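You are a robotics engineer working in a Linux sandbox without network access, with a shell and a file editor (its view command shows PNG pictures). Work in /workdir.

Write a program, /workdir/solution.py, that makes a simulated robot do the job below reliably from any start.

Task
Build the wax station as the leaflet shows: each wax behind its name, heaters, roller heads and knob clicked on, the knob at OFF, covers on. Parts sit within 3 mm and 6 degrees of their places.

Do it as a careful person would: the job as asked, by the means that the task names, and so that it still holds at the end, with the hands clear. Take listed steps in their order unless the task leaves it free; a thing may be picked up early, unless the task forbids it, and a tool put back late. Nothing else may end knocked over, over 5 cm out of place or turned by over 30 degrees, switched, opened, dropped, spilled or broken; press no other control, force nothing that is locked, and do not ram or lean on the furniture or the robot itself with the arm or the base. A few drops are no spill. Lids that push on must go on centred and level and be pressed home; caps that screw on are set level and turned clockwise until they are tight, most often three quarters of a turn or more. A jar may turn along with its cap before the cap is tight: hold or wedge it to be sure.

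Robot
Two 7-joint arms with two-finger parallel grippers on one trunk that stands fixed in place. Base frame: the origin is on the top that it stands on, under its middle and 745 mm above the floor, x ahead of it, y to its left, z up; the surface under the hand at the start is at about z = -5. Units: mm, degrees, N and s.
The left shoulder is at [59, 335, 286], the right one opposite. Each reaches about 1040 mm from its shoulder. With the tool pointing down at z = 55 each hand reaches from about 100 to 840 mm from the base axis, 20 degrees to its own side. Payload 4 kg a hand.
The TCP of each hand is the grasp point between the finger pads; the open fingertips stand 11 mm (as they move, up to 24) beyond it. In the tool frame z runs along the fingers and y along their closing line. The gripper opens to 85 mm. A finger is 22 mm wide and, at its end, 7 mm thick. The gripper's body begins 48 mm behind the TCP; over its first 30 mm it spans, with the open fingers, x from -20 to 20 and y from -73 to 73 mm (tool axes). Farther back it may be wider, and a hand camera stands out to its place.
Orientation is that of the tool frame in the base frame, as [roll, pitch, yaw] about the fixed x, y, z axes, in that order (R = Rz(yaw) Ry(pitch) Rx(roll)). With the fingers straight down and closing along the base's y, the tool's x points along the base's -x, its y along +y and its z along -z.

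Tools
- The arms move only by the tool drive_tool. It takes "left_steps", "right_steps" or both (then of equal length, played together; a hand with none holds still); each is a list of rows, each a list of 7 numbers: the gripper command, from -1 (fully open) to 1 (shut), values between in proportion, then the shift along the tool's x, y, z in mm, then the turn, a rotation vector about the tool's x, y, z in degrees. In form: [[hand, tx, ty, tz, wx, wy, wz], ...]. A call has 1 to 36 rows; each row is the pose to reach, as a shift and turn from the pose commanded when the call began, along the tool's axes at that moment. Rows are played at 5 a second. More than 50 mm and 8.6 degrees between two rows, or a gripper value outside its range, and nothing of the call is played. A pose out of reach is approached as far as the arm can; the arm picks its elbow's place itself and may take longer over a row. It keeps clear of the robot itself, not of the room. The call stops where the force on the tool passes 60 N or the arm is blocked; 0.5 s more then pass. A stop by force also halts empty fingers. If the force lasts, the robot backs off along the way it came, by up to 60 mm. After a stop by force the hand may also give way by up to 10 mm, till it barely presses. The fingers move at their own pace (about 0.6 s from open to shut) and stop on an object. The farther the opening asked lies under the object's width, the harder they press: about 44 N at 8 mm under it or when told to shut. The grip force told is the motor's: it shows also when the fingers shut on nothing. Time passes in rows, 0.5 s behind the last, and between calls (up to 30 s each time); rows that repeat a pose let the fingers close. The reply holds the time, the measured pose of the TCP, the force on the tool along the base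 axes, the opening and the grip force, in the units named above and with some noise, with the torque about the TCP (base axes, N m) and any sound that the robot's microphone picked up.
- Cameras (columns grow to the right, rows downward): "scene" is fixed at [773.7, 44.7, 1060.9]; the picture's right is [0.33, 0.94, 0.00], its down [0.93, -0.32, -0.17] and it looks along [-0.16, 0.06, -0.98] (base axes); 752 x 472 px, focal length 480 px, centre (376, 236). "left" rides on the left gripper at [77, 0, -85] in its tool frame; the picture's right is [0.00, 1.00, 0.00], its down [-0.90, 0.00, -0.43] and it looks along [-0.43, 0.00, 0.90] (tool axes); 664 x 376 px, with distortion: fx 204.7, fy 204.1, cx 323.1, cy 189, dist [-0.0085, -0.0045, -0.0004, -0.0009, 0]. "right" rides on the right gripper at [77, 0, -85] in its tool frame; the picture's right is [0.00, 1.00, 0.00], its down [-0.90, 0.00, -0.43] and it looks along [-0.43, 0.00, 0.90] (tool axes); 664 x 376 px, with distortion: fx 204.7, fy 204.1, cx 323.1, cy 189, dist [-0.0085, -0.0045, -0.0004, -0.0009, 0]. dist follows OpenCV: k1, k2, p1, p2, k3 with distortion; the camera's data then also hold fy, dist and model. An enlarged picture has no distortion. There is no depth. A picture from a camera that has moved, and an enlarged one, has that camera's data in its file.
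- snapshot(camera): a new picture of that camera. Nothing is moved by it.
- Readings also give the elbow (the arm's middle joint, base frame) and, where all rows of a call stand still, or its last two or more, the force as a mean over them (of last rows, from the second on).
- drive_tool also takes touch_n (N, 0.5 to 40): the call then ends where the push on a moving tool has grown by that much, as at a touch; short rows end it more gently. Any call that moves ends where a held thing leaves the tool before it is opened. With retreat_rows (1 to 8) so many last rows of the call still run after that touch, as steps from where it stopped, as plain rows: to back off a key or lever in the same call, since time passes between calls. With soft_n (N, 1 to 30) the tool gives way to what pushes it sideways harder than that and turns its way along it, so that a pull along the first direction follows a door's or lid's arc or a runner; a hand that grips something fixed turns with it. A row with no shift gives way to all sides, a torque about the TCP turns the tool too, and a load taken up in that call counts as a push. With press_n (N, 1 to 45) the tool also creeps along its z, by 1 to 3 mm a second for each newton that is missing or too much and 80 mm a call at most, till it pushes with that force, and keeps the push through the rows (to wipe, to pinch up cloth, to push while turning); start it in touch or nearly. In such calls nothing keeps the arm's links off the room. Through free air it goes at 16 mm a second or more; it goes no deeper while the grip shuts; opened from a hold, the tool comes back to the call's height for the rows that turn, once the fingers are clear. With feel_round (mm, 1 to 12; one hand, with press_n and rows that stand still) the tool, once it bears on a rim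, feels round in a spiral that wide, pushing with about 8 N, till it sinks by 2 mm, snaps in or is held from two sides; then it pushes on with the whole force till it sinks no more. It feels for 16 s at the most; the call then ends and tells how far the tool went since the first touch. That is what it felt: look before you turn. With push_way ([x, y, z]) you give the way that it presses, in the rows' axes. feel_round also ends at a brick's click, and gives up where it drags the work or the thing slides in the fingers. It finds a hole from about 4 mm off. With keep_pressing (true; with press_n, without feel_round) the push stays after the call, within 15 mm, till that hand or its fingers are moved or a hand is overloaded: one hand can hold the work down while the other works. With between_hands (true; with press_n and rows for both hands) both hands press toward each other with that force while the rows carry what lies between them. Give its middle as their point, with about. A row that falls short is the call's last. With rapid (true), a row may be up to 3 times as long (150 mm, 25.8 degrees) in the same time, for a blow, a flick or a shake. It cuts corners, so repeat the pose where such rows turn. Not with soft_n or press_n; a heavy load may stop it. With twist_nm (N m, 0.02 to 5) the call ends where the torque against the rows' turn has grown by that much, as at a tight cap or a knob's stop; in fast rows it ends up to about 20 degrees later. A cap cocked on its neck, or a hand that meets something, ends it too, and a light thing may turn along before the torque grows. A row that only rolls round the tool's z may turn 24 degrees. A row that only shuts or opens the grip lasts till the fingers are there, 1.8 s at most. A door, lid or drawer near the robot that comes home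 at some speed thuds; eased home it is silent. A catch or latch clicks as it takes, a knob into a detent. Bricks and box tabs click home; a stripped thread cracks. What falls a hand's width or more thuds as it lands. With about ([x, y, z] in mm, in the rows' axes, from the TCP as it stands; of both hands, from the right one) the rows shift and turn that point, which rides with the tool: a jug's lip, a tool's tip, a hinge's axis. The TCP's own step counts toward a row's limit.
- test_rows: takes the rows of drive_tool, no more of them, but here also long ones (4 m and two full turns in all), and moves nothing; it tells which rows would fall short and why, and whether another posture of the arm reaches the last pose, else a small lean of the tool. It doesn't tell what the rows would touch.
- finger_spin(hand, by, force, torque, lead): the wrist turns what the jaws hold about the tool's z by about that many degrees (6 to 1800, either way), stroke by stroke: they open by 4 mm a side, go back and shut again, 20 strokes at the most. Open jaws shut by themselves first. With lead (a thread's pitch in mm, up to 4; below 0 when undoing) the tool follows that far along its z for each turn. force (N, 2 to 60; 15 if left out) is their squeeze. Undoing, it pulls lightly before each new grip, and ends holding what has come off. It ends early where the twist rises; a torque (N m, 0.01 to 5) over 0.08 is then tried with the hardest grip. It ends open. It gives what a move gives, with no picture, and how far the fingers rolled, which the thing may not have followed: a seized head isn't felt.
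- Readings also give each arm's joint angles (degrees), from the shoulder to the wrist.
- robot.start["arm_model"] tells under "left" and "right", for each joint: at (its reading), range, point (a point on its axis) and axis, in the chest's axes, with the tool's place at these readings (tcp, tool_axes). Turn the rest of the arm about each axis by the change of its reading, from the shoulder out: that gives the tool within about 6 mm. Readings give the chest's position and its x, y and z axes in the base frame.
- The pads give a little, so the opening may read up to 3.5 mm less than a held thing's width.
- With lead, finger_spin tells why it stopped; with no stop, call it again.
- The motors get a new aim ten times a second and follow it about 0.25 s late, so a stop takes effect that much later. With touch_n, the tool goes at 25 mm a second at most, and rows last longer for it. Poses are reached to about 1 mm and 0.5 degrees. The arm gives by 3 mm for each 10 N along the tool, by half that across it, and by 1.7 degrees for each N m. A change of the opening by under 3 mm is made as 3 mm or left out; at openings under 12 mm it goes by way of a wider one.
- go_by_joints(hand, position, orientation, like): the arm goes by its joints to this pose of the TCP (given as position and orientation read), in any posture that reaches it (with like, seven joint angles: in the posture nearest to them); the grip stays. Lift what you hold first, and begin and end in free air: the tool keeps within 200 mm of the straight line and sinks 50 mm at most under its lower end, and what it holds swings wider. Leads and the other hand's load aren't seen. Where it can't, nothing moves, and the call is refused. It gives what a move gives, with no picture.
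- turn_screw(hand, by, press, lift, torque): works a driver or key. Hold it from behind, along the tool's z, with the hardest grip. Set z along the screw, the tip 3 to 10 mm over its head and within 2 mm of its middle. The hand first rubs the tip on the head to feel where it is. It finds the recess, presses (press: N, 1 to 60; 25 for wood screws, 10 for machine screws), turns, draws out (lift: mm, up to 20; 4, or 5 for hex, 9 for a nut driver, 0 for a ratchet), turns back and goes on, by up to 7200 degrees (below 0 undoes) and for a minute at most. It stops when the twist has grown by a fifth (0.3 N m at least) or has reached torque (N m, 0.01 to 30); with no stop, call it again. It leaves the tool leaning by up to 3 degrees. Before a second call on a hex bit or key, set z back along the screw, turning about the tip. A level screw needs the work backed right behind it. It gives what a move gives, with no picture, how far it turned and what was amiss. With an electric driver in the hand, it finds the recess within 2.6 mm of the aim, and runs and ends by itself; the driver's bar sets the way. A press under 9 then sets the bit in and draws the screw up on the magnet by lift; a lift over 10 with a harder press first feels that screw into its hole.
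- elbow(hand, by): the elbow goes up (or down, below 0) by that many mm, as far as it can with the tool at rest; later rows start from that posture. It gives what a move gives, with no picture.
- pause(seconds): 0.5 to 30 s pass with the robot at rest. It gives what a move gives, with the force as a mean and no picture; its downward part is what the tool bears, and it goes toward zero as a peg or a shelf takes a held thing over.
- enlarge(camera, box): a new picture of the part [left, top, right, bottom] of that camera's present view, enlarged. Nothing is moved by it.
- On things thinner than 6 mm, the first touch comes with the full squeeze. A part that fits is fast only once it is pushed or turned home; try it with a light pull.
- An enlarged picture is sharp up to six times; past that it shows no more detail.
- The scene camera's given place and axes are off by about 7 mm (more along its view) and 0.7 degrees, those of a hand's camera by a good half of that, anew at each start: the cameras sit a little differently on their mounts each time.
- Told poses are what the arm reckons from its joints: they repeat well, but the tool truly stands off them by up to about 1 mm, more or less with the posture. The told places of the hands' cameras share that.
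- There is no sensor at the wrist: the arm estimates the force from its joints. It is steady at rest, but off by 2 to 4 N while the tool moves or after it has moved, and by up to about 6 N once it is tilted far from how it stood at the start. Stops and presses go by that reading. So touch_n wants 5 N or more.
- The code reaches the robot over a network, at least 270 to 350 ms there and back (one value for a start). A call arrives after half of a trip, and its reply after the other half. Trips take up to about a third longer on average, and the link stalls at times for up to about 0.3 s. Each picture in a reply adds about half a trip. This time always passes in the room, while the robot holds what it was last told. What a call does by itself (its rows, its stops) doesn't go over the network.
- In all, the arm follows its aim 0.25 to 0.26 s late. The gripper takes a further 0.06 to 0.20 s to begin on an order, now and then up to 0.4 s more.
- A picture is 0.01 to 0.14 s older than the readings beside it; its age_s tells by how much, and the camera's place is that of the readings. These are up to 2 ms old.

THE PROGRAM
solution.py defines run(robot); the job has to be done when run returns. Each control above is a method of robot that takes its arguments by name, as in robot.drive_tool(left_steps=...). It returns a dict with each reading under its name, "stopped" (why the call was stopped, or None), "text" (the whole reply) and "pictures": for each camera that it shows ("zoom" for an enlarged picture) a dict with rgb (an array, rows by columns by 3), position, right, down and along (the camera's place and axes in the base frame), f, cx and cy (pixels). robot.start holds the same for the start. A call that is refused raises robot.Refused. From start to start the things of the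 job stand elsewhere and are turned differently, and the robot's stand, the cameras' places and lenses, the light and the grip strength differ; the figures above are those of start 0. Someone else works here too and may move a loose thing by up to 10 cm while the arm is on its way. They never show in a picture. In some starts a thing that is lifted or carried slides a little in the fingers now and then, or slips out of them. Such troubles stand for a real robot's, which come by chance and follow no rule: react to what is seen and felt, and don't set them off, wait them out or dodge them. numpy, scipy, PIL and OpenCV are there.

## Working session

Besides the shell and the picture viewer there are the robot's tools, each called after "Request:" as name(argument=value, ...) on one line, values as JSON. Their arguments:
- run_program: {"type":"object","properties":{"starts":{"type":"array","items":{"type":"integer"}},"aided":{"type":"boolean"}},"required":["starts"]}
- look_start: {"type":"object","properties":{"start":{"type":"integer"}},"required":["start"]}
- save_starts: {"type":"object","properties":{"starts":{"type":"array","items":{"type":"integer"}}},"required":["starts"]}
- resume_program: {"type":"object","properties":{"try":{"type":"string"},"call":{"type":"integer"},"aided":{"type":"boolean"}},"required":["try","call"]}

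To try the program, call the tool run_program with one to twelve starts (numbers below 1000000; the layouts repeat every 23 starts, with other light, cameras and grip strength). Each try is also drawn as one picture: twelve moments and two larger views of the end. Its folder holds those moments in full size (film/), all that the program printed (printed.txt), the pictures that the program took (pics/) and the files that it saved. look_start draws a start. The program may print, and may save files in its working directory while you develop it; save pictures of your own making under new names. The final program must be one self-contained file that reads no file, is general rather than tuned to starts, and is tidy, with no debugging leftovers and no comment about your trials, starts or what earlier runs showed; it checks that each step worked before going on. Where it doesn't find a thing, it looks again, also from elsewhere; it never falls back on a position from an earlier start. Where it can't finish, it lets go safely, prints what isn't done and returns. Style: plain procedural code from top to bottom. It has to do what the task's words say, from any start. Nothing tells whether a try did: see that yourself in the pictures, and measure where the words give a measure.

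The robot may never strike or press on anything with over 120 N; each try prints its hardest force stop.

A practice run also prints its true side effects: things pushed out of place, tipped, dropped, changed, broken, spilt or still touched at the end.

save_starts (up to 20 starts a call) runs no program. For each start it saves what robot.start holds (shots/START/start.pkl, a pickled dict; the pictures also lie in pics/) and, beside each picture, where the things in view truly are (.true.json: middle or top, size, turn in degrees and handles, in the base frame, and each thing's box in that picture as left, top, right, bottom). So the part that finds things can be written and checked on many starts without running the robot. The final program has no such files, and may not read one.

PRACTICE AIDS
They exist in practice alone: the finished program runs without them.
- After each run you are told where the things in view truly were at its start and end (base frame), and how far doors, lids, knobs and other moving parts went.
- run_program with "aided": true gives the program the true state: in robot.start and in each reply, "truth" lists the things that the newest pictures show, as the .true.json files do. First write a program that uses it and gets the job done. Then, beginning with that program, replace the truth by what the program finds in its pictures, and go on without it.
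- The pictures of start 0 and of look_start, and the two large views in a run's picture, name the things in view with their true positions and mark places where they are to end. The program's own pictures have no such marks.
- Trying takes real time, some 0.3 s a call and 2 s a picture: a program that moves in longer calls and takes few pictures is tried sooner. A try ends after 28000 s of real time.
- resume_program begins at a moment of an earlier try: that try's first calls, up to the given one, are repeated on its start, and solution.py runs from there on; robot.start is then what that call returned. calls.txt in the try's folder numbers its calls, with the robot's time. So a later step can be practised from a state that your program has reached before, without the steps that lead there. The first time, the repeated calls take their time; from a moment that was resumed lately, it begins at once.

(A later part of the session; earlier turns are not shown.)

```bash
cd /workdir && cat src/20_shapes.py src/40_fit.py src/75_parts.py
```

```text
# ----------------------------------------------------------------------------------------------
# Shapes: convex solids and printed marks, turned into points along their edges.
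# ----------------------------------------------------------------------------------------------

def ring(length, width, radius, z, x=0.0, y=0.0, steps=3):
    """The corners of a level rectangle with rounded corners."""
    points = []
    for quarter, (sx, sy) in enumerate(((1, 1), (-1, 1), (-1, -1), (1, -1))):
        for a in (quarter + np.linspace(0, 1, steps + 1 if radius else 1)) * np.pi / 2:
            points.append((x + sx * (length / 2 - radius) + radius * np.cos(a),
                           y + sy * (width / 2 - radius) + radius * np.sin(a), z))
    return np.array(points)


def disc(diameter, z, x=0.0, y=0.0, steps=6):
    return ring(diameter, diameter, diameter / 2, z, x, y, steps)


def block(length, width, radius, bottom, top, foot=0.0, shoulder=0.0, x=0.0, y=0.0):
    """Rings of a block whose lower and upper edges are rounded by foot and shoulder."""
    rings = []
    for a in np.radians([0, 30, 60, 90]):
        for r, z in ((foot, bottom + foot * (1 - np.cos(a))), (shoulder, top - shoulder * (1 - np.cos(a)))):
            inset = r * (1 - np.sin(a))
            rings.append(ring(length - 2 * inset, width - 2 * inset, radius - inset, z, x, y))
    return rings


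def on_both_faces(length, height, z, thickness):
    flat = ring(length, height, 0, 0)
    return [(np.c_[flat[:, 0], flat[:, 2] + side * thickness / 2, flat[:, 1] + z], side * Y) for side in (1, -1)]


def make_shape(solids, marks=(), screens=()):
    """Solids are stacks of rings; marks are outlines with their face's normal; screens only hide."""
    edges = []
    hulls = [np.unique(ConvexHull(np.vstack(s)).equations.round(4), axis=0) for s in (*solids, *screens)]
    for rings in solids:
        points = np.unique(np.vstack(rings).round(6), axis=0)
        hull = ConvexHull(points)
        for face, neighbours in enumerate(hull.neighbors):
            for corner, other in enumerate(neighbours):
                one, two = hull.equations[face, :3], hull.equations[other, :3]
                if face < other and one @ two < 0.9999:
                    edges.append((*points[np.delete(hull.simplices[face], corner)], one, two, 0.35 * (one @ two < 0.8)))
    for outline, normal in marks:
        edges += [(a, b, normal, normal, 1.0) for a, b in zip(outline, np.roll(outline, 1, 0)) if norm(a - b) > 0.01]
    return dict(edges=[np.array(column) for column in zip(*edges)], hulls=hulls, samples={})


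def edge_samples(shape, spacing):
    if spacing not in shape["samples"]:
        start, end, one, two, sharp = shape["edges"]
        length = norm(end - start, axis=1)
        count = np.ceil(length / spacing).astype(int)
        i = np.repeat(np.arange(len(count)), count)
        along = np.concatenate([(np.arange(n) + 0.5) / n for n in count])[:, None]
        shape["samples"][spacing] = (start[i] + along * (end - start)[i], ((end - start) / length[:, None])[i],
                                     one[i], two[i], sharp[i], (length / count)[i])
    return shape["samples"][spacing]


def edges_seen(shape, eye, spacing):
    """Points, directions and lengths of the edge pieces that show from the eye; mere creases count less."""
    points, ways, one, two, sharp, length = edge_samples(shape, spacing)
    sight = (eye - points) / norm(eye - points, axis=1)[:, None]
    facing = np.sort([(one * sight).sum(1), (two * sight).sum(1)], axis=0)
    outline = (facing[0] <= 0) & (facing[1] > 0)
    weight = np.where(outline, 1.0, sharp * (facing[0] > 0) * (facing[1] > 0.2))
    keep = np.nonzero(weight)[0]
    for hull in shape["hulls"] if len(shape["hulls"]) > 1 else []:
        rate = sight[keep] @ hull[:, :3].T + 1e-9
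        reach = -(points[keep] @ hull[:, :3].T + hull[:, 3] + 0.1) / rate
        enter, leave = np.where(rate < 0, reach, 0).max(1, initial=0), np.where(rate > 0, reach, np.inf).min(1)
        keep = keep[(enter >= leave) | (enter == 0)]
    return points[keep], ways[keep], (length * weight)[keep]


# ----------------------------------------------------------------------------------------------
# Pictures, and fitting a shape's edges to them.
# ----------------------------------------------------------------------------------------------

def told_camera(picture):
    pose = shift(picture["position"])
    axes = np.array([picture["right"], picture["down"], picture["along"]]).T
    pose[:3, :3] = Rotation.from_matrix(axes).as_matrix()
    return pose


def make_view(picture, correction=np.eye(4), blockers=NO_BOXES):
    """A picture with its camera and its colour gradients. Blockers are the robot's own parts in it."""
    rgb = np.ascontiguousarray(picture["rgb"])
    smooth = cv2.GaussianBlur(rgb.astype(np.float32), (0, 0), 0.8)
    return dict(rgb=rgb, told=told_camera(picture), pose=told_camera(picture) @ correction,
                f=picture["f"], centre=np.array([picture["cx"], picture["cy"]]) - 0.5, blockers=blockers,
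                gx=cv2.Sobel(smooth, cv2.CV_32F, 1, 0, scale=0.125),
                gy=cv2.Sobel(smooth, cv2.CV_32F, 0, 1, scale=0.125))


def project(view, points):
    local = (points - view["pose"][:3, 3]) @ view["pose"][:3, :3]
    depth = np.maximum(local[..., 2], 1.0)
    return local[..., :2] / depth[..., None] * view["f"] + view["centre"], depth


def on_level(view, pixels, z):
    """Where the rays of these pixels meet the level z."""
    flat = (np.asarray(pixels, float) - view["centre"]) / view["f"]
    rays = flat @ view["pose"][:3, :2].T + view["pose"][:3, 2]
    eye = view["pose"][:3, 3]
    return eye + rays * ((z - eye[2]) / np.minimum(rays[..., 2], -1e-3))[..., None]


def in_picture(view, pixels, border=2):
    rows, columns = view["rgb"].shape[:2]
    return ((pixels > border) & (pixels < np.array([columns, rows]) - 1 - border)).all(-1)


def sampled(image, pixels):
    """The image's values at a two-dimensional array of pixel places."""
    return cv2.remap(image, pixels.astype(np.float32), None, cv2.INTER_LINEAR)


def outline_in(view, shape, pose, blockers):
    """The visible edge pieces: own points, pixels, pixel normals, pixels per mm, seen lengths."""
    eye = view["pose"][:3, 3]
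    spacing = float(2 ** np.clip(np.round(np.log2(5 * norm(pose[:3, 3] - eye) / view["f"])), 0, 2))
    own, ways, length = edges_seen(shape, carry(inv(pose), eye), spacing)
    points = carry(pose, own)
    pixels, depth = project(view, points)
    along = project(view, carry(pose, own + ways))[0] - pixels
    seen, scale = norm(along, axis=1) + 1e-9, view["f"] / depth
    keep = in_picture(view, pixels) & (seen > 0.15 * scale)
    keep[keep] = ~behind_boxes(points[keep], eye, joined([blockers, view["blockers"]]))
    normals = along[:, ::-1] * (1, -1) / seen[:, None]
    return own[keep], pixels[keep], normals[keep], scale[keep], (length * np.minimum(seen / scale, 1))[keep]


def match_edges(view, shape, pose, reach, blockers):
    """Looks up to reach mm to both sides of each edge piece for the picture's edge."""
    own, pixels, normals, scale, length = outline_in(view, shape, pose, blockers)
    if len(own) < 4:
        return None
    window = np.maximum(reach * scale, 2.0)
    offsets = np.arange(-np.ceil(min(window.max(), 60)) - 1, np.ceil(min(window.max(), 60)) + 1.5)
    places = pixels[:, None] + normals[:, None] * offsets[:, None]
    gx, gy = sampled(view["gx"], places), sampled(view["gy"], places)
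    nx, ny = normals[:, 0, None, None], normals[:, 1, None, None]
    across, along = norm(gx * nx + gy * ny, axis=2), norm(gy * nx - gx * ny, axis=2)
    middle, before, after = across[:, 1:-1], across[:, :-2], across[:, 2:]
    strength = np.maximum(middle - 2 * along[:, 1:-1] - 0.7, 0) * (middle >= before) * (middle > after)
    merit = strength / (strength + 8) * np.exp(-(offsets[1:-1] / window[:, None]) ** 2)
    best = np.arange(len(own)), merit.argmax(1)
    bend = np.minimum(before[best] + after[best] - 2 * middle[best], -1e-6)
    found = offsets[1:-1][best[1]] + np.clip((before[best] - after[best]) / (2 * bend), -0.5, 0.5)
    return dict(own=own, normals=normals, goal=pixels + normals * found[:, None], scale=scale, length=length,
                sure=strength[best] / (strength[best] + 3))


def edge_misses(view, match, pose):
    """How far, in mm, each matched edge lies from where the pose puts it."""
    return ((match["goal"] - project(view, carry(pose, match["own"]))[0]) * match["normals"]).sum(1) / match["scale"]


def fit(views, shape, guess, spread, reach, blockers=NO_BOXES, axes=None, slack=0.4, start=None):
    """Moves the shape till its edges lie on those in the views.

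    Spread tells how far the guess may be off, along and about the given axes (mm, degrees);
    slack is how far each camera may be off. Gives the pose and the share of edges found.
    """
    pose = guess if start is None else start
    own_axes = np.kron(np.eye(2), (np.eye(3) if axes is None else axes[:3, :3].T) @ guess[:3, :3])
    prior = own_axes.T @ np.diag(1 / np.square(np.array(spread, float))) @ own_axes
    drift = np.zeros((len(views), 3))
    matches = []
    for window in np.r_[np.geomspace(reach, 0.5, max(2, int(np.log(reach / 0.5) / 0.4) + 1)), 0.5]:
        matches = [match_edges(v, shape, shift(d) @ pose, window, blockers) for v, d in zip(views, drift)]
        for width in (0.6, 0.4, 0.3):
            matrix = block_diag(prior, np.eye(drift.size) / slack ** 2)
            pull = -matrix @ np.r_[step_between(guess, pose), drift.ravel()]
            for k, (view, match) in enumerate(zip(views, matches)):
                if match is None:
                    continue
                here = shift(drift[k]) @ pose
                miss = edge_misses(view, match, here)
                flat = (match["goal"] - view["centre"]) / view["f"]
                push = np.c_[match["normals"], -(match["normals"] * flat).sum(1)] @ view["pose"][:3, :3].T
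                slope = np.zeros((len(miss), len(pull)))
                slope[:, :3] = push @ pose[:3, :3]
                slope[:, 3:6] = np.radians(np.cross(match["own"], slope[:, :3]))
                slope[:, 6 + 3 * k:9 + 3 * k] = push
                tolerance = width * np.maximum(window, 2 / match["scale"])
                weight = (match["sure"] * match["length"] / 10 / (0.01 + (0.4 / match["scale"]) ** 2)
                          / (1 + (miss / tolerance) ** 2) ** 2)
                matrix += slope.T @ (slope * weight[:, None])
                pull += slope.T @ (miss * weight)
            step = np.linalg.solve(matrix, pull)
            pose, drift = nudged(pose, step), drift + step[6:].reshape(-1, 3)
    found = total = 0.0
    for view, match, d in zip(views, matches, drift):
        if match is not None:
            close = np.abs(edge_misses(view, match, shift(d) @ pose)) < np.maximum(0.4, 1.0 / match["scale"])
            found += (match["length"] * close * np.minimum(2 * match["sure"], 1)).sum()
            total += match["length"].sum()
    return pose, found / max(total, 40)


def edge_distances(view):
    """For twelve edge directions, each pixel's distance to such an edge, in quarter pixels."""
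    if "distances" not in view:
        gx, gy = view["gx"], view["gy"]
        edge = cv2.Canny((gx * 16).astype(np.int16), (gy * 16).astype(np.int16), 30, 55, L2gradient=True) > 0
        double = np.degrees(np.arctan2(2 * (gx * gy).sum(2), (gx * gx - gy * gy).sum(2)))
        maps = [cv2.distanceTransform(np.uint8(~(edge & (np.abs(wrapped(double - 30 * k)) < 32))), cv2.DIST_L2, 3)
                for k in range(12)]
        view["distances"] = np.uint8(np.minimum(maps, 63) * 4)
    return view["distances"]


def edge_scores(views, shape, pose, moves, blur, blockers=NO_BOXES, least=40):
    """For each move of the pose, the share of the shape's edges within about blur mm of a seen edge."""
    found, total = np.zeros(len(moves)), 0.0
    for view in views:
        own, _, normals, scale, length = outline_in(view, shape, pose, blockers)
        every = slice(None, None, len(own) // 150 + 1)
        own, normals, scale, length = own[every], normals[every], scale[every], length[every] * every.step
        distances = edge_distances(view)
        direction = np.round(np.degrees(np.arctan2(normals[:, 1], normals[:, 0])) / 15).astype(int) % 12
        pixels = np.round(project(view, carry(pose, own) + moves[:, None])[0]).astype(int)
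        pixels = np.clip(pixels, 0, np.array(distances.shape[:0:-1]) - 1)
        distance = distances[direction, pixels[..., 1], pixels[..., 0]] / (4 * np.maximum(blur * scale, 1.5))
        found += (1 / (1 + distance * distance)) @ length
        total += length.sum()
    return found / max(total, least)


def grid(reach, step):
    return np.array(list(itertools.product(*[np.arange(-(r // s), r // s + 1) * s for r, s in zip(reach, step)])), float)


def search(views, shape, guess, reach, swing, step, blockers=NO_BOXES):
    """The best pose within reach (mm along its own axes) and swing (degrees of yaw) of the guess, and its score."""
    moves = grid(reach, (step, step, 2 * step)) @ guess[:3, :3].T
    notch = np.degrees(step / norm(shape["edges"][0][:, :2], axis=1).max())
    best = guess, -1.0
    for yaw in grid([swing], [notch])[:, 0]:
        pose = guess @ turn([0, 0, yaw])
        scores = edge_scores(views, shape, pose, moves, 0.7 * step, blockers)
        if scores.max() > best[1]:
            best = shift(moves[scores.argmax()]) @ pose, scores.max()
    return best


def colour_distances(view, colour):
    """Each pixel's distance to the nearest pixel of that colour."""
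    if colour not in view:
        smooth = cv2.GaussianBlur(view["rgb"].astype(np.float32) / 255, (0, 0), 1.0)
        hue, saturation, value = cv2.split(cv2.cvtColor(smooth, cv2.COLOR_RGB2HSV))
        if colour == "white":
            mask = (saturation < 0.2) & (value > 0.3) & (smooth[..., 1] ** 2 < 1.17 * smooth[..., 0] * smooth[..., 2])
        else:
            middle, reach, least = COLOURS[colour]
            mask = (np.abs(wrapped(hue - middle)) < reach) & (saturation > least) & (value > 0.12)
        view[colour] = cv2.distanceTransform(cv2.medianBlur(np.uint8(~mask), 3), cv2.DIST_L2, 3).clip(0, 255).astype(np.uint8)
    return view[colour]


def colour_votes(views, colour, points, within, blockers=None, beyond=1.0):
    """For each point, how many views show that colour within so many mm of it, and how many show the point.

    A view abstains where a blocker lies on its ray, up to beyond times the point's distance.
    """
    votes, voters = np.zeros(len(points)), np.zeros(len(points))
    for view in views:
        pixels, depth = project(view, points)
        seen = np.nonzero(in_picture(view, pixels))[0]
        if blockers is not None:
            eye = view["pose"][:3, 3]
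            seen = seen[~behind_boxes(eye + beyond * (points[seen] - eye), eye, joined([blockers, view["blockers"]]))]
        columns, rows = np.round(pixels[seen]).astype(int).T
        votes[seen] += colour_distances(view, colour)[rows, columns] <= within * view["f"] / depth[seen]
        voters[seen] += 1
    return votes, voters


def best_views(views, point, count, blockers):
    """The views that show the point's surroundings large, free, and from different sides."""
    probes = point + np.r_[[(0, 0, 0)], ring(44, 44, 0, 12)]
    merits, sights, chosen = [], [], []
    for view in views:
        eye = view["pose"][:3, 3]
        pixels, depth = project(view, probes)
        free = in_picture(view, pixels) & ~behind_boxes(probes, eye, joined([blockers, view["blockers"]]))
        merits.append(free.mean() ** 2 * min(view["f"] / depth[0], 1.5))
        sights.append((point - eye) / norm(point - eye))
    merits = np.array(merits)
    while len(chosen) < count and merits.max(initial=0) > 0.02:
        best = merits.argmax()
        chosen.append(views[best])
        merits *= np.clip(norm(np.array(sights) - sights[best], axis=1) / 0.4, 0.3, 1)
        merits[best] = 0
    return chosen


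# ----------------------------------------------------------------------------------------------
# Finding the parts, however they stand or lie. A way of lying is given by what is up in the
# part's own frame.
# ----------------------------------------------------------------------------------------------

PAINT = dict(knob="white", heater="white", head="white", cover="purple")
PAINTED_POINTS = dict(knob=ring(10, 10, 0, 9.5), heater=ring(56, 30, 0, 42.5), wax=ring(44, 16, 0, 66),
                      head=ring(30, 10, 0, 11), cover=ring(40, 18, 0, 61))
PAINT_WITHIN = dict(knob=1, heater=12, wax=6, head=1, cover=2)
SIDE_ANGLES = dict(knob=(90, 105), heater=(90,), wax=(76, 90, 104), head=(90, 128), cover=(90,))
SURE_SHARE, FAIR_SHARE = 0.8, 0.56


def unit(polar, azimuth):
    return carry(turn([0, 0, azimuth]) @ turn([0, polar, 0]), Z)


def ways_to_lie(kind):
    """Standing, then lying on a side or on its head, then leaning in any way."""
    resting = [unit(polar, 90) for polar in SIDE_ANGLES[kind]]
    resting += [X] * (kind != "knob") + [-Z] * (kind in ("knob", "heater", "cover"))
    leaning = [unit(polar, azimuth) for polar in np.arange(0, 181, 22.5)
               for azimuth in np.linspace(0, 180, 1 if kind == "knob" else 1 + int(7.5 * np.sin(np.radians(polar))), False)]
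    return [Z], resting, leaning


def paint_of(part):
    return PAINT.get(part["kind"]) or part["name"].split()[0]


def middle_of(part, pose=None):
    return carry(part["pose"] if pose is None else pose, SIZES[part["kind"]][2] / 2 * Z)


def tilt_of(pose):
    return angle_between(pose[:3, 2], Z)


def ground_level(job, points):
    return level_under(points, joined([job["room"]["table"], job["room"]["mat"]]))


def screens(job, *left_out):
    """What may hide a part."""
    return joined([things(job, *left_out), job["room"]["leaflet"][:1], job["room"]["tray"], TRUNK])


def proposals(views, part, up, spots, blockers, thorough):
    """Scored poses of the part, lying that way on those of the spots over which its colour shows."""
    kind, shape = part["kind"], SHAPES[part["kind"]]
    tipped = turn(swing_onto(up, Z)) @ shift(-PAINTED_POINTS[kind].mean(0))
    seeds = spots - carry(tipped, shape["edges"][0])[:, 2].min() * Z
    seeds = seeds[colour_votes(views, paint_of(part), seeds, PAINT_WITHIN[kind])[0] >= 2]
    votes, voters = colour_votes(views, paint_of(part), seeds, PAINT_WITHIN[kind],
                                 *((blockers, 1) if thorough else (placed(np.eye(4), blockers, PAINT_WITHIN[kind]), 2)))
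    seeds = seeds[(votes >= 2) & (votes >= 0.6 * voters)]
    on_end = abs(up[2]) > 0.999
    yaws = [0] if on_end and kind == "knob" else range(0, 180 if on_end else 360, 8 if max(SIZES[kind]) > 80 else 12)
    tiles = (seeds // (70, 70, 100)) @ (1, 100, 10000)
    for tile in np.unique(tiles):
        members = seeds[tiles == tile]
        middle = members.mean(0)
        near = best_views(views, middle, 3, NO_BOXES) if len(members) > 3 else []
        for yaw in yaws if near else []:
            pose = turn([0, 0, yaw]) @ tipped
            scores = []
            for view in near:
                scores.append(edge_scores([view], shape, shift(middle) @ pose, members - middle, 2.5))
                if np.mean(scores, 0).max() < 0.45:
                    break
            else:
                yield np.mean(scores, 0).max(), shift(members[np.mean(scores, 0).argmax()]) @ pose


def upright(job, views, part, pose, blockers):
    """A pose that is nearly upright, made exactly so; a knob is also turned as its pointer shows."""
    shape, pose = SHAPES[part["kind"]], levelled(pose, job["table"])
    if part["kind"] == "knob":
        yaws = np.arange(0, 360, 3)
        points = carry(pose, [[unit(90, yaw + 90) * radius + 19.2 * Z for radius in range(3, 11)] for yaw in yaws])
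        colours = [sampled(view["rgb"], project(view, points)[0]).astype(float) for view in views]
        pose = pose @ turn([0, 0, yaws[sum((c[..., 0] - c[..., 1]).sum(1) for c in colours).argmax()]])
    return fit(views, shape, pose, (3, 3, 0.7, 0.01, 0.01, 4), 1.5, blockers)


def examined(job, views, part, guess):
    """The merit, the share of edges found and the pose of the part near a rough guess."""
    kind, blockers = part["kind"], screens(job, part)
    near = best_views(views, middle_of(part, guess), 5, blockers)
    if len(near) < 2:
        return 0.0, 0.0, guess
    pose, share = fit(near, SHAPES[kind], guess, (10, 10, 10, 8, 8, 8), 5, blockers)
    if tilt_of(pose) < 6 or tilt_of(guess) < 1:
        level_pose, level_share = upright(job, near, part, pose, blockers)
        if level_share > share - 0.06:
            pose, share = level_pose, level_share
    if not -4.5 < least_gap(part_boxes(part, pose), joined([things(job, part), *job["room"].values()])) < 5:
        return 0.0, 0.0, pose
    votes, voters = colour_votes(near, paint_of(part), carry(pose, PAINTED_POINTS[kind]), 1, blockers)
    painted = votes.sum() / max(voters.sum(), 1)
    return share + 0.2 * painted + 0.04 * (tilt_of(pose) < 1), share * min(1, 0.5 + painted), pose


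def best_reading(job, views, part, guesses):
    """The best of the guesses and of their upside-down twins."""
    over = shift(0, 0, SIZES[part["kind"]][2] - 8 * (part["kind"] == "wax")) @ turn([180, 0, 0])
    results = []
    for guess in guesses:
        results.append(examined(job, views, part, guess))
        results.append(examined(job, views, part, (results[-1][2] if results[-1][1] > 0.4 else guess) @ over))
    return max(results, key=lambda result: result[0], default=(0.0, 0.0, None))


def ranked(scored_poses):
    return [pose for _, pose in sorted(scored_poses, key=lambda one: -one[0])]


def recognise(job, views, wanted, way, spots, thorough):
    """Places as many of the wanted, alike parts as the views show lying in that way."""
    model, blockers = wanted[0], screens(job)
    ways = ways_to_lie(model["kind"])
    poses = ranked(one for up in ways[way] for one in proposals(views, model, up, spots, blockers, thorough))
    failures = 0
    while wanted and poses and failures < 2 + 3 * way + len(wanted):
        guess = poses[0]
        merit, share, pose = best_reading(job, views, model, [guess])
        if 0.45 < share < SURE_SHARE:
            close = spots[norm((spots - middle_of(model, pose))[:, :2], axis=1) < 40]
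            rivals = [ranked(proposals(views, model, up, close, blockers, True))[:1] for up in ways[0] + ways[1]]
            merit, share, pose = max((merit, share, pose), best_reading(job, views, model, sum(rivals, [])),
                                     key=lambda result: result[0])
        DEBUG(model["name"], way, middle_of(model, pose), tilt_of(pose), merit, share)
        if share > FAIR_SHARE:
            part = min(wanted, key=lambda one: norm(one["pose"][:3, 3] - pose[:3, 3]))
            part.update(state="loose", pose=pose)
            wanted = [one for one in wanted if one is not part]
            poses = [one for one in poses if least_gap(part_boxes(part), part_boxes(part, one)) > -6]
        else:
            failures += 1
            poses = [one for one in poses if norm(middle_of(model, one) - middle_of(model, guess)) > 12
                     or np.abs(np.diag(one[:3, :3].T @ guess[:3, :3])).min() < 0.9]


def lost_parts(job):
    return [part for part in job["parts"] if part["state"] == "lost"]


def find_parts(job, views, area, thorough):
    """Places the lost parts that the views show over the area's points, the plain cases first."""
    floor = np.c_[area[:, :2], ground_level(job, area)]
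    tops = np.c_[area[:, :2], level_under(area, placed(np.eye(4), things(job), (8, 8, 0)))]
    tops = tops[np.isfinite(tops[:, 2])]
    for way in range(3 if thorough else 2):
        for name in dict.fromkeys(part["name"] for part in lost_parts(job)):
            wanted = [part for part in lost_parts(job) if part["name"] == name]
            recognise(job, views, wanted, way, np.r_[floor, tops] if thorough else floor, thorough)
```

```bash
cd /workdir && grep -n "right" runs/010_start2/mycalls.txt | grep -v enlarge | sed -n 1,60p | cut -c1-260; cat runs/010_start2/debug.txt | cut -c1-200
```

```text
4:4 11.9 drive_tool right 12 {} [430.0, -163.2, 341.8] [179.9, 0.0, 107.4] F [0.8, 0.1, -0.7] w 85.3 j [4, 15, -27, 85, 7, 82, 77] 
5:5 15.9 drive_tool right 15 {} [299.9, -600.2, 329.5] [179.9, 0.0, 49.9] F [0.4, -0.2, -0.8] w 85.3 j [-39, 7, 11, 95, -1, 78, 100] 
19:19 50.4 drive_tool right 19 {} [523.8, -81.2, 204.0] [-180.0, -0.1, 126.4] F [-0.1, 0.4, -0.3] w 85.3 j [15, 36, -23, 78, 14, 69, 88] 
21:21 53.6 drive_tool right 9 {} [406.0, -2.0, 288.6] [157.8, 10.2, 79.4] F [0.7, -0.7, -0.3] w 85.3 j [53, 24, -9, 85, 29, 76, 12] 
23:23 57.0 drive_tool right 10 {} [437.2, -100.5, 208.6] [179.9, -15.9, 31.3] F [-0.4, 0.0, -2.1] w 85.3 j [29, 14, -3, 112, 2, 38, -1] 
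25:25 60.4 drive_tool right 10 {} [510.2, -172.3, 288.3] [-157.9, 10.2, -16.4] F [0.4, 0.2, -0.2] w 85.3 j [6, 24, 4, 85, -27, 75, -13] 
27:27 63.6 drive_tool right 9 {} [492.3, -31.2, 203.3] [-179.7, -0.1, -63.5] F [0.5, 0.1, -2.0] w 85.3 j [45, 34, 17, 80, -10, 68, -90] 
29:29 70.2 drive_tool right 20 {} [299.0, -600.1, 329.8] [-179.9, 0.1, 49.9] F [1.5, 0.4, 0.9] w 85.3 j [-31, 7, 20, 95, -2, 78, 102] 
37:37 78.3 drive_tool right 13 {} [403.5, -225.2, 278.0] [153.4, -0.3, 22.1] F [-0.1, -0.1, 0.4] w 85.3 j [21, 14, -22, 104, 31, 76, -32] 
39:39 81.2 drive_tool right 7 {} [432.1, -348.8, 309.4] [-179.8, -5.2, -2.5] F [0.6, 1.0, 0.2] w 85.3 j [-9, 6, -6, 100, 0, 69, 0] 
41:41 84.0 drive_tool right 7 {} [391.2, -468.8, 278.7] [-153.1, -0.7, -28.1] F [1.1, 0.1, 0.2] w 85.3 j [-36, 12, 10, 105, -29, 74, 30] 
43:43 88.2 drive_tool right 10 {} [502.4, -198.0, 278.7] [-153.3, -0.6, 6.6] F [1.3, 0.3, -0.1] w 85.3 j [-6, 23, -8, 89, -25, 72, 15] 
45:45 91.0 drive_tool right 7 {} [467.6, -75.6, 310.3] [-179.9, -5.2, 32.2] F [0.5, -0.6, 0.0] w 85.3 j [24, 21, -11, 81, 4, 73, -3] 
47:47 94.5 drive_tool right 7 {} [373.7, 9.2, 277.4] [153.2, -1.0, 57.2] F [1.7, -0.8, -1.4] w 85.3 j [55, 24, -14, 89, 34, 75, -22] 
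49:49 100.7 drive_tool right 20 {} [299.6, -598.8, 331.2] [-180.0, 0.1, 50.0] F [2.4, 0.9, -1.1] w 85.3 j [-3, 9, 54, 96, -7, 79, 108] 
68:68 160.4 drive_tool right 13 {} [403.0, -226.8, 277.6] [153.1, -0.6, 22.4] F [0.3, 0.4, -1.9] w 85.3 j [36, 12, -4, 105, 28, 73, -28] 
70:70 164.0 drive_tool right 7 {} [431.6, -348.9, 309.2] [-179.9, -5.1, -2.9] F [-0.1, 0.2, 0.1] w 85.3 j [8, 6, 12, 101, -2, 69, 2] 
72:72 166.8 drive_tool right 7 {} [390.5, -468.4, 277.2] [-153.1, -0.5, -28.2] F [1.3, 1.3, -0.3] w 85.3 j [-21, 13, 29, 106, -32, 76, 34] 
74:74 170.9 drive_tool right 10 {} [502.9, -197.5, 278.8] [-153.3, -0.9, 6.8] F [-0.1, -1.1, -0.2] w 85.3 j [7, 23, 12, 90, -32, 75, 21] 
76:76 174.4 drive_tool right 7 {} [467.3, -75.4, 309.2] [179.9, -5.1, 31.8] F [-0.6, -1.5, -0.5] w 85.3 j [37, 20, 7, 82, -2, 73, 2] 
78:78 177.1 drive_tool right 7 {} [373.7, 9.7, 278.7] [153.1, -0.7, 57.1] F [-0.7, -0.7, -0.9] w 85.3 j [66, 23, 2, 89, 27, 73, -16] 
80:80 182.6 drive_tool right 20 {} [300.8, -600.1, 329.3] [180.0, 0.0, 50.0] F [1.5, 0.2, 0.1] w 85.3 j [69, -20, 99, 96, 20, 81, 78] 
81:81 184.2 elbow right 0 {'by': 17.0} [300.9, -600.3, 329.5] [179.9, 0.2, 50.0] F [1.2, -0.6, 0.9] w 85.3 j [74, -13, 112, 96, 12, 79, 86] 
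121:121 266.7 drive_tool right 11 {} [371.3, -449.3, 239.4] [179.7, 0.2, -23.1] F [-0.1, -0.5, 0.5] w 58.1 j [109, -12, 125, 112, 11, 62, -12] 
122:122 269.9 drive_tool right 11 {} [441.1, -297.9, 150.7] [-179.9, -0.1, -96.1] F [-0.1, 0.0, 0.1] w 58.1 j [156, -25, 146, 113, 19, 48, -117] 
124:124 272.0 drive_tool right 3 {} [442.4, -298.0, 122.4] [-179.9, 0.0, -96.0] F [1.7, -0.5, 0.0] w 58.1 j [153, -30, 140, 115, 27, 44, -124] 
126:126 275.6 drive_tool right 11 {'touch_n': 7.0} [442.1, -298.7, 80.2] [-179.9, 0.0, -96.0] F [-0.8, 0.2, 1.0] w 58.1 j [154, -35, 142, 118, 35, 39, -131] 
127:127 277.2 drive_tool right 2 {} [442.4, -298.7, 80.6] [-179.8, -0.1, -96.0] F [-0.7, 0.1, 0.8] w 38.1 j [154, -35, 142, 118, 35, 39, -131] 
128:128 278.9 drive_tool right 4 {'touch_n': 10} [442.2, -298.4, 92.3] [-179.8, -0.1, -96.0] F [-0.3, 0.5, -1.9] w 38.1 j [153, -34, 140, 117, 33, 41, -130] 
129:129 282.5 drive_tool right 16 {} [493.0, -37.6, 140.3] [-180.0, 0.4, -96.2] F [-0.4, -1.1, -2.4] w 38.1 j [175, -64, 98, 87, 64, 84, -175] {'right hand out of reach, approached as far as the arm can': 'row 13 (row 13: joint 1, 7 at its end (1 is at the sho
130:130 283.6 elbow right 0 {'by': 144.0} [492.6, -37.9, 140.2] [-180.0, 0.4, -96.1] F [-0.2, -0.9, -2.6] w 38.1 j [175, -64, 98, 87, 64, 84, -175] {'right hand out of reach, approached as far as the arm can': 'row 1'}
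131:131 284.7 drive_tool right 4 {} [492.9, -36.4, 139.8] [-180.0, 0.4, -96.1] F [-0.2, -1.4, -2.6] w 38.1 j [176, -64, 98, 87, 64, 84, -175] {'right hand out of reach, approached as far as the arm can': 'row 1 (row 1: joint 1, 7 at its end (1 is at the should
132:132 285.8 elbow right 0 {'by': 143.0} [492.9, -36.4, 139.8] [-180.0, 0.4, -96.1] F [-0.2, -1.4, -2.6] w 38.1 j [175, -64, 98, 87, 64, 84, -175] {'right hand out of reach, approached as far as the arm can': 'row 1'}
133:133 286.9 drive_tool right 4 {} [493.8, -36.3, 140.8] [-180.0, 0.4, -96.1] F [-0.3, -1.5, -2.2] w 38.1 j [176, -64, 98, 86, 64, 84, -175] {'right hand out of reach, approached as far as the arm can': 'row 1 (row 1: joint 1, 7 at its end (1 is at the should
134:134 288.0 elbow right 0 {'by': 143.0} [493.7, -36.3, 140.7] [-180.0, 0.4, -96.1] F [-0.4, -1.4, -2.2] w 38.1 j [176, -64, 98, 86, 64, 84, -175] {'right hand out of reach, approached as far as the arm can': 'row 1'}
135:135 290.4 drive_tool right 7 {} [389.3, -121.7, 104.8] [-179.8, 0.3, -96.1] F [0.9, 1.1, -0.7] w 38.1 j [168, -44, 116, 116, 50, 54, -175] 
136:136 291.9 elbow right 0 {'by': 64.0} [389.1, -121.4, 104.6] [-179.8, 0.3, -96.1] F [1.0, 0.0, -1.2] w 38.1 j [173, -38, 127, 116, 41, 47, -166] {'right hand out of reach, approached as far as the arm can': 'row 1'}
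138:138 295.2 drive_tool right 9 {'touch_n': 6} [389.2, -121.2, 80.6] [-179.3, 0.1, -96.1] F [-0.5, 0.4, 1.0] w 38.1 j [176, -40, 130, 117, 45, 44, -170] {'stopped': "stopped in row 8 (right hand): the force on the tool changed by as much as was asked; the com
139:139 296.8 drive_tool right 2 {} [389.3, -121.3, 80.6] [-179.3, 0.1, -96.1] F [0.1, 0.4, 0.5] w 58.1 j [175, -40, 130, 117, 45, 44, -170] 
140:140 298.8 drive_tool right 6 {} [388.6, -121.8, 151.2] [-179.3, 0.2, -96.2] F [0.2, -1.0, 1.4] w 58.1 j [169, -33, 121, 113, 36, 54, -162] 
142:142 301.0 drive_tool right 1 {} [389.8, -120.9, 150.8] [-179.8, -0.2, -96.1] F [-0.5, -0.7, 1.4] w 58.1 j [169, -34, 121, 112, 36, 55, -162] 
143:143 302.4 elbow right 0 {'by': 34.0} [389.9, -121.0, 150.8] [-179.7, -0.2, -96.1] F [-0.5, -0.6, 0.8] w 58.1 j [172, -31, 127, 112, 32, 53, -158] {'right hand out of reach, approached as far as the arm can': 'row 1'}
145:145 304.4 drive_tool right 3 {} [389.7, -120.1, 121.8] [179.8, 0.2, -96.7] F [0.8, -0.5, 0.2] w 58.1 j [174, -34, 130, 114, 35, 48, -160] 
147:147 308.0 drive_tool right 11 {'touch_n': 7.0} [389.8, -120.3, 79.9] [179.8, 0.2, -96.6] F [0.7, 0.3, 0.5] w 58.1 j [175, -40, 130, 116, 44, 44, -169] 
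148:148 309.6 drive_tool right 2 {} [390.1, -120.3, 80.2] [-179.8, -0.2, -96.7] F [0.4, 0.0, 0.4] w 38.1 j [176, -40, 131, 116, 44, 44, -169] 
149:149 311.3 drive_tool right 4 {'touch_n': 10} [389.7, -119.8, 92.0] [-179.9, -0.2, -96.7] F [0.7, 0.7, -2.2] w 38.1 j [175, -39, 129, 116, 43, 46, -168] 
150:150 313.3 drive_tool right 10 {} [444.4, -47.8, 129.8] [-179.9, 0.5, -96.2] F [0.0, 0.5, -1.0] w 38.1 j [175, -53, 110, 97, 54, 69, -176] {'right hand out of reach, approached as far as the arm can': 'row 6 (row 6: joint 1, 7 at its end (1 is at the should
151:151 314.4 elbow right 0 {'by': 94.0} [444.3, -48.1, 129.8] [-179.9, 0.5, -96.2] F [0.1, 0.3, -1.1] w 38.1 j [175, -53, 110, 98, 54, 69, -176] {'right hand out of reach, approached as far as the arm can': 'row 1'}
152:152 315.5 drive_tool right 5 {} [448.5, -44.4, 131.1] [179.8, 0.8, -95.8] F [-0.1, 0.6, -1.5] w 38.1 j [175, -54, 108, 96, 54, 71, -175] {'right hand out of reach, approached as far as the arm can': 'row 1 (row 1: joint 1, 7 at its end (1 is at the shoulde
153:153 316.6 elbow right 0 {'by': 99.0} [448.6, -44.2, 131.3] [179.8, 0.8, -95.8] F [-0.3, 0.5, -1.3] w 38.1 j [175, -54, 108, 96, 54, 71, -175] {'right hand out of reach, approached as far as the arm can': 'row 1'}
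154:154 317.7 drive_tool right 5 {} [452.6, -40.4, 132.2] [179.8, 0.8, -95.7] F [-0.5, -0.1, -2.4] w 38.1 j [176, -56, 107, 95, 56, 72, -176] {'right hand out of reach, approached as far as the arm can': 'row 1 (row 1: joint 1, 7 at its end (1 is at the should
155:155 318.9 elbow right 0 {'by': 105.0} [452.7, -40.4, 132.3] [179.8, 0.8, -95.7] F [-0.6, 0.0, -2.4] w 38.1 j [176, -56, 107, 95, 56, 72, -176] {'right hand out of reach, approached as far as the arm can': 'row 1'}
156:156 320.9 drive_tool right 5 {} [389.4, -121.3, 105.3] [179.9, 0.1, -95.8] F [1.8, 0.6, -2.1] w 38.1 j [168, -44, 115, 115, 50, 55, -175] 
157:157 322.5 elbow right 0 {'by': 67.0} [389.6, -121.1, 105.1] [-180.0, 0.2, -95.8] F [0.5, 0.2, -1.0] w 38.1 j [174, -37, 129, 115, 39, 47, -164] {'right hand out of reach, approached as far as the arm can': 'row 1'}
159:159 325.7 drive_tool right 9 {'touch_n': 6} [389.2, -120.7, 80.5] [179.9, 0.0, -96.3] F [0.4, -1.3, 1.5] w 38.1 j [175, -40, 130, 116, 45, 45, -169] {'stopped': "stopped in row 8 (right hand): the force on the tool changed by as much as was asked; the comm
160:160 327.4 drive_tool right 2 {} [389.2, -120.7, 80.5] [179.9, 0.0, -96.4] F [1.5, -0.5, 0.7] w 58.1 j [175, -40, 130, 116, 44, 45, -169] 
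161:161 329.4 drive_tool right 6 {} [389.7, -120.7, 150.5] [-179.9, 0.1, -96.4] F [1.3, 0.8, -1.7] w 58.1 j [169, -34, 121, 112, 36, 54, -162] 
163:163 331.6 drive_tool right 1 {} [389.6, -120.6, 150.0] [-180.0, 0.1, -96.4] F [1.2, 0.8, -1.6] w 58.1 j [169, -34, 121, 112, 36, 54, -162] 
164:164 333.1 elbow right 0 {'by': 34.0} [388.7, -121.2, 150.2] [-179.9, 0.1, -96.4] F [1.1, 0.3, -0.7] w 58.1 j [172, -31, 127, 112, 31, 52, -157] {'right hand out of reach, approached as far as the arm can': 'row 1'}
166:166 335.1 drive_tool right 3 {} [388.5, -120.6, 122.0] [-179.5, -0.1, -96.3] F [0.6, 1.6, -0.1] w 58.1 j [175, -33, 130, 114, 35, 48, -161] 
c61 v26 t119 r112 honey wax 0 [332.6 317.3 52.4] 0.14 0.0 0.0
c61 v26 t119 r112 honey wax 0 [352.2 280.4 51.9] 0.14 0.0 0.0
c61 v26 t119 r112 honey wax 0 [352.5 312.2 52.7] 0.14 0.0 0.0
c61 v26 t119 r112 rose wax 0 [413.9 114.5 60.0] 0.14 0.0 0.0
c61 v26 t119 r113 rose wax 0 [413.5 108.3 59.2] 0.14 0.0 0.0
c61 v26 t119 r113 rose wax 0 [385.6 131.3 58.2] 0.14 0.0 0.0
c61 v26 t119 r113 aloe wax 0 [438.6 201.0 59.9] 0.14 0.0 0.0
c61 v26 t119 r113 aloe wax 0 [437.3 206.2 59.9] 0.14 0.0 0.0
c61 v26 t119 r113 aloe wax 0 [422.7 209.5 60.1] 0.14 0.0 0.0
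c61 v26 t119 r113 azure wax 0 [492.6 300.0 60.2] 0.14 0.0 0.0
c61 v26 t119 r114 azure wax 0 [489.8 302.0 58.7] 0.14 0.0 0.0
c61 v26 t119 r114 azure wax 0 [499.3 334.0 50.6] 0.14 0.0 0.0
c61 v26 t119 r116 heater 0 [357.4 -381.4 45.1] 0.14 0.0 0.0
c61 v26 t119 r116 heater 0 [441.8 -297.6 45.7] 0.14 0.0 0.0
c61 v26 t119 r116 heater 0 [366.9 -289.8 45.3] 0.14 0.0 0.0
c61 v26 t119 r116 heater 0 [432.1 -389.2 45.5] 0.14 0.0 0.0
c61 v26 t119 r116 heater 0 [403.8 113.5 44.8] 0.14 0.0 0.0
c61 v26 t119 r116 heater 0 [558.5 185.9 44.3] 0.14 0.0 0.0
c61 v26 t119 r116 cover 0 [635.7 266.8 34.2] 0.14 0.0 0.0
c61 v26 t119 r116 cover 0 [571.1 273.5 34.9] 0.14 0.0 0.0
c61 v26 t119 r116 cover 0 [561.5 183.3 33.0] 1.87 0.0 0.0
c61 v26 t119 r117 cover 0 [626.2 176.4 34.7] 0.14 0.0 0.0
c61 v26 t119 r117 cover 0 [638.2 285.7 31.3] 0.14 0.0 0.0
c61 v26 t119 r117 cover 0 [584.8 285.8 34.1] 0.14 0.0 0.0
c61 v26 t119 r118 roller head 0 [511.5 -305.0 14.6] 0.14 0.0 0.0
c61 v26 t119 r118 roller head 0 [495.6 -378.8 14.9] 0.14 0.0 0.0
c61 v26 t119 r118 roller head 0 [576.1 -311.9 14.9] 0.14 0.0 0.0
c61 v26 t119 r118 roller head 0 [566.4 -403.3 15.0] 0.14 0.0 0.0
c61 v26 t119 r118 roller head 0 [411.7 110.5 15.3] 0.14 0.0 0.0
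c61 v26 t119 r118 roller head 0 [372.9 -381.0 10.9] 0.14 0.0 0.0
c61 v26 t119 r118 knob 0 [611.4 31.6 13.2] 0.14 0.0 0.0
c61 v26 t119 r118 knob 0 [575.2 -324.3 10.8] 0.14 0.0 0.0
c61 v26 t119 r118 knob 0 [566.7 -390.4 11.1] 9.59 0.0 0.0
c61 v26 t119 r119 honey wax 1 [359.7 344.2 17.7] 91.69 0.0 0.0
c61 v26 t119 r120 honey wax 1 [357.1 295.1 23.1] 89.29 0.0 0.0
c61 v26 t119 r120 honey wax 1 [307.1 390.2 21.2] 91.74 0.0 0.0
c61 v26 t119 r120 honey wax 1 [320.1 286.2 19.8] 76.39 0.0 0.0
c61 v26 t119 r120 honey wax 1 [333.9 357.9 15.4] 88.39 0.0 0.0
c61 v26 t119 r120 honey wax 1 [335.3 316.1 18.6] 105.38 0.0 0.0
c61 v26 t119 r121 rose wax 1 [413.9 123.0 26.6] 91.79 0.0 0.0
c61 v26 t119 r121 rose wax 1 [419.4 114.6 26.9] 88.71 0.0 0.0
c61 v26 t119 r121 rose wax 1 [389.3 145.2 30.3] 82.23 0.0 0.0
c61 v26 t119 r121 rose wax 1 [435.0 108.2 27.7] 86.86 0.0 0.0
c61 v26 t119 r122 rose wax 1 [637.4 201.2 25.5] 75.52 0.0 0.0
c61 v26 t119 r122 rose wax 1 [392.5 121.7 30.0] 91.89 0.0 0.0
c61 v26 t119 r122 aloe wax 1 [442.3 168.9 29.8] 93.62 0.0 0.0
c61 v26 t119 r122 aloe wax 1 [436.0 201.2 12.0] 88.5 0.0 0.0
c61 v26 t119 r122 aloe wax 1 [432.0 196.9 25.2] 104.53 0.0 0.0
c61 v26 t119 r122 aloe wax 1 [431.7 215.0 25.6] 92.58 0.0 0.0
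c61 v26 t119 r123 azure wax 1 [484.7 323.2 28.1] 91.23 0.0 0.0
c61 v26 t119 r123 azure wax 1 [488.5 312.9 27.5] 89.35 0.0 0.0
c61 v26 t119 r132 heater 1 [441.8 -297.6 46.7] 179.76 0.0 0.0
c61 v26 t119 r132 heater 1 [357.5 -381.3 46.2] 179.91 0.0 0.0
c61 v26 t119 r132 heater 1 [366.8 -289.8 46.0] 179.9 0.0 0.0
c61 v26 t119 r132 heater 1 [432.2 -389.2 46.6] 179.85 0.0 0.0
c61 v26 t119 r132 heater 1 [441.3 -308.6 34.6] 89.92 0.0 0.0
c61 v26 t119 r132 heater 1 [434.5 -376.0 35.8] 89.58 0.0 0.0
c61 v26 t119 r133 heater 1 [630.8 190.3 36.5] 92.47 0.0 0.0
c61 v26 t119 r133 heater 1 [404.8 110.3 49.4] 178.82 0.0 0.0
c61 v26 t119 r133 heater 1 [563.5 196.8 34.4] 88.77 0.0 0.0
c61 v26 t119 r133 cover 1 [635.9 266.8 33.7] 179.32 0.0 0.0
c61 v26 t119 r133 cover 1 [635.8 264.5 36.3] 91.29 0.0 0.0
c61 v26 t119 r133 cover 1 [571.1 274.5 34.2] 176.74 0.0 0.0
c61 v26 t119 r133 cover 1 [561.4 180.4 35.6] 89.13 0.0 0.0
c61 v26 t119 r134 cover 1 [561.5 183.1 33.0] 177.99 0.0 0.0
c61 v26 t119 r134 cover 1 [571.0 271.5 36.6] 91.3 0.0 0.0
c61 v26 t119 r134 cover 1 [626.8 175.9 34.3] 86.21 0.0 0.0
c61 v26 t119 r134 cover 1 [637.8 283.0 31.9] 177.67 0.0 0.0
c61 v26 t119 r134 cover 1 [646.7 266.1 22.7] 85.15 0.0 0.0
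c61 v26 t119 r138 roller head 1 [568.9 -403.3 8.7] 138.43 0.0 0.0
c61 v26 t119 r138 roller head 1 [563.8 -402.5 11.6] 128.37 0.0 0.0
c61 v26 t119 r138 roller head 1 [498.3 -379.2 7.1] 135.44 0.0 0.0
c61 v26 t119 r139 roller head 1 [514.4 -305.4 8.0] 133.33 0.0 0.0
c61 v26 t119 r139 roller head 1 [511.0 -305.0 11.6] 90.27 0.0 0.0
c61 v26 t119 r139 roller head 1 [573.7 -311.5 11.2] 128.86 0.0 0.0
c61 v26 t119 r139 roller head 1 [570.3 -311.3 10.2] 89.47 0.0 0.0
c61 v26 t119 r139 roller head 1 [495.1 -378.6 10.7] 88.67 0.0 0.0
c61 v26 t119 r139 roller head 1 [579.1 -312.3 7.9] 133.27 0.0 0.0
c61 v26 t119 r141 knob 1 [575.7 -300.5 17.6] 107.57 0.0 0.0
c61 v26 t119 r142 knob 1 [612.3 31.0 10.8] 161.47 0.0 0.0
c61 v26 t119 r142 knob 1 [494.9 -390.2 19.9] 86.91 0.0 0.0
c61 v26 t119 r142 knob 1 [566.3 -392.3 16.7] 103.97 0.0 0.0
c61 v26 t119 r142 knob 1 [509.8 -317.3 15.3] 94.97 0.0 0.0
c61 v26 t119 r142 knob 1 [575.8 -324.2 15.4] 84.59 0.0 0.0
c93 v42 t203 r216 honey wax 0 [332.7 317.3 52.4] 0.14 1.01 0.78
c93 v42 t203 r216 rose wax 0 [413.9 114.5 60.0] 0.14 1.06 0.85
c93 v42 t203 r217 aloe wax 0 [438.7 201.0 59.8] 0.14 0.91 0.7
c93 v42 t203 r218 azure wax 0 [492.6 299.9 60.2] 0.14 1.0 0.8
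c93 v42 t203 r220 heater 0 [441.6 -297.6 45.8] 0.14 1.12 0.9
c93 v42 t203 r220 heater 0 [357.5 -381.4 45.4] 0.14 1.04 0.85
c93 v42 t203 r220 heater 0 [366.8 -289.9 45.4] 0.14 1.13 0.92
c93 v42 t203 r220 heater 0 [432.0 -389.2 45.7] 0.14 1.11 0.87
c93 v42 t203 r220 cover 0 [635.8 266.7 33.5] 0.14 0.95 0.72
c93 v42 t203 r221 cover 0 [571.0 273.5 34.8] 0.14 1.01 0.77
c93 v42 t203 r221 cover 0 [561.4 183.1 33.1] 1.9 0.98 0.78
c93 v42 t203 r222 cover 0 [626.0 175.0 34.6] 0.14 0.91 0.71
c93 v42 t203 r223 roller head 0 [511.4 -304.9 14.6] 0.14 0.91 0.67
c93 v42 t203 r223 roller head 0 [495.5 -378.7 15.0] 0.14 0.89 0.65
c93 v42 t203 r224 roller head 0 [576.0 -311.8 14.9] 0.14 0.87 0.63
c93 v42 t203 r225 roller head 0 [566.4 -403.2 15.0] 0.14 0.85 0.61
c93 v42 t203 r225 knob 0 [611.3 31.7 13.1] 0.14 1.0 0.76
c93 v42 t203 r226 PLAN fit knob off left 26.91 [50, 50] 14.5 [0.0 0.0 0.0]
c96 v43 t224 r242 check knob [-0.2 0.3 -0.3 0.0 -0.0 -4.4] 0.8
c98 v44 t227 r244 check knob [0.0 -0.2 -0.1 -0.0 0.0 -0.8] 0.81
c103 v45 t235 r257 hold knob [-0.5 0.3 -0.1 0.0 0.1 -0.0] 0.45 [-1.8 0.1 0.3 -0.0 4.2 0.0] 0.55
c103 v45 t235 r257 dock [-0.3 0.7 -0.3 0.0 0.0 -0.0] 0.96
c105 v46 t237 r261 hold knob [0.2 0.2 0.1 -0.0 0.1 0.0] 0.58 [1.4 0.2 -2.1 -0.0 1.9 -0.0] 0.62
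c105 v46 t237 r261 dock [0.2 -0.0 -0.0 0.0 0.0 0.0] 0.98
c106 v46 t240 r266 touch 3.37
c107 v46 t242 r270 pressed 1.97 0
c113 v46 t251 r285 top touch [-0.8 -0.0 -2.7 -0.0 -0.5 0.1]
c114 v46 t253 r290 top press 30 [-0.7 -0.0 -1.1 0.1 -0.5 0.2] 1
c118 v47 t257 r300 sits knob [-0.2 -0.4 0.5 0.3 -0.1 -2.2] 0.92
c118 v47 t257 r300 PLAN fit heater azure right 12.17 [58, 58] 30 [0.0 0.0 0.0]
c123 v48 t270 r313 check heater [-0.5 -0.3 -0.6 0.0 -0.0 -0.2] 0.97
c125 v49 t272 r315 check heater [0.1 0.0 -0.2 0.0 -0.0 -0.0] 0.94
c134 v49 t288 r335 !! Trying again, as the right hand did not get where it was sent.
c137 v50 t292 r343 hold heater [-0.1 0.5 -0.0 0.3 -0.1 -0.1] 0.83 [-0.1 0.7 -0.0 0.5 -0.1 -0.1] 0.84
c141 v51 t299 r352 check heater [0.8 -0.3 0.0 0.0 -0.0 -0.5] 0.9
c141 v51 t299 r353 PLAN fit heater azure right 11.83 [58, 58] 30 [0.0 0.0 0.0]
c144 v52 t302 r357 check heater [0.3 -0.3 -0.2 0.0 -0.0 -0.2] 0.99
c146 v53 t304 r359 check heater [-0.2 0.1 0.1 0.0 -0.0 0.2] 0.95
c155 v53 t319 r378 !! Trying again, as the right hand did not get where it was sent.
c158 v54 t322 r385 hold heater [-0.2 0.4 0.3 0.2 -0.2 0.1] 0.83 [-0.2 0.4 0.4 0.2 -0.2 0.1] 0.83
c162 v55 t329 r396 check heater [0.6 0.3 0.2 0.0 -0.0 -0.3] 0.94
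c162 v55 t329 r397 PLAN fit heater azure right 11.81 [58, 58] 30 [0.0 0.0 0.0]
c165 v56 t333 r401 check heater [0.1 0.0 -0.3 0.0 -0.0 -0.0] 0.95
c167 v57 t335 r404 check heater [-0.0 0.1 0.2 0.0 -0.0 0.0] 0.94
c176 v57 t350 r425 !! Trying again, as the right hand did not get where it was sent.
Traceback (most recent call last):
  File "solution.py", line 1650, in fill
    work_on(job, empty)
    ~~~~~~~^^^^^^^^^^^^
  File "solution.py", line 1617, in work_on
    fit_on(job, plan, seat)
    ~~~~~~^^^^^^^^^^^^^^^^^
  File "solution.py", line 1496, in fit_on
    travel(job, hand, tool_for(job, hand, seat_pose(seat) @ twist, ENTRIES[kind] + 30))
    ~~~~~~^^^^^^^^^^^^^^^^^^^^^^^^^^^^^^^^^^^^^^^^^^^^^^^^^^^^^^^^^^^^^^^^^^^^^^^^^^^^^
  File "solution.py", line 824, in travel
    go_to(job, hand, goal)
    ~~~~~^^^^^^^^^^^^^^^^^
  File "solution.py", line 802, in go_to
    raise RuntimeError(f"the {hand} hand did not get where it was sent")
RuntimeError: the right hand did not get where it was sent

During handling of the above exception, another exception occurred:

Traceback (most recent call last):
  File "solution.py", line 1711, in run
    try: _run(robot)
         ~~~~^^^^^^^
  File "solution.py", line 1664, in run
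    fill(job, seats)
    ~~~~^^^^^^^^^^^^
  File "solution.py", line 1652, in fill
    print(f"Trying again, as {trouble}.")
    ~~~~~^^^^^^^^^^^^^^^^^^^^^^^^^^^^^^^^
  File "solution.py", line 1708, in print
    if TROUBLES[0]>MAXT: raise SystemError('too many troubles')
                         ^^^^^^^^^^^^^^^^^^^^^^^^^^^^^^^^^^^^^^
SystemError: too many troubles
```

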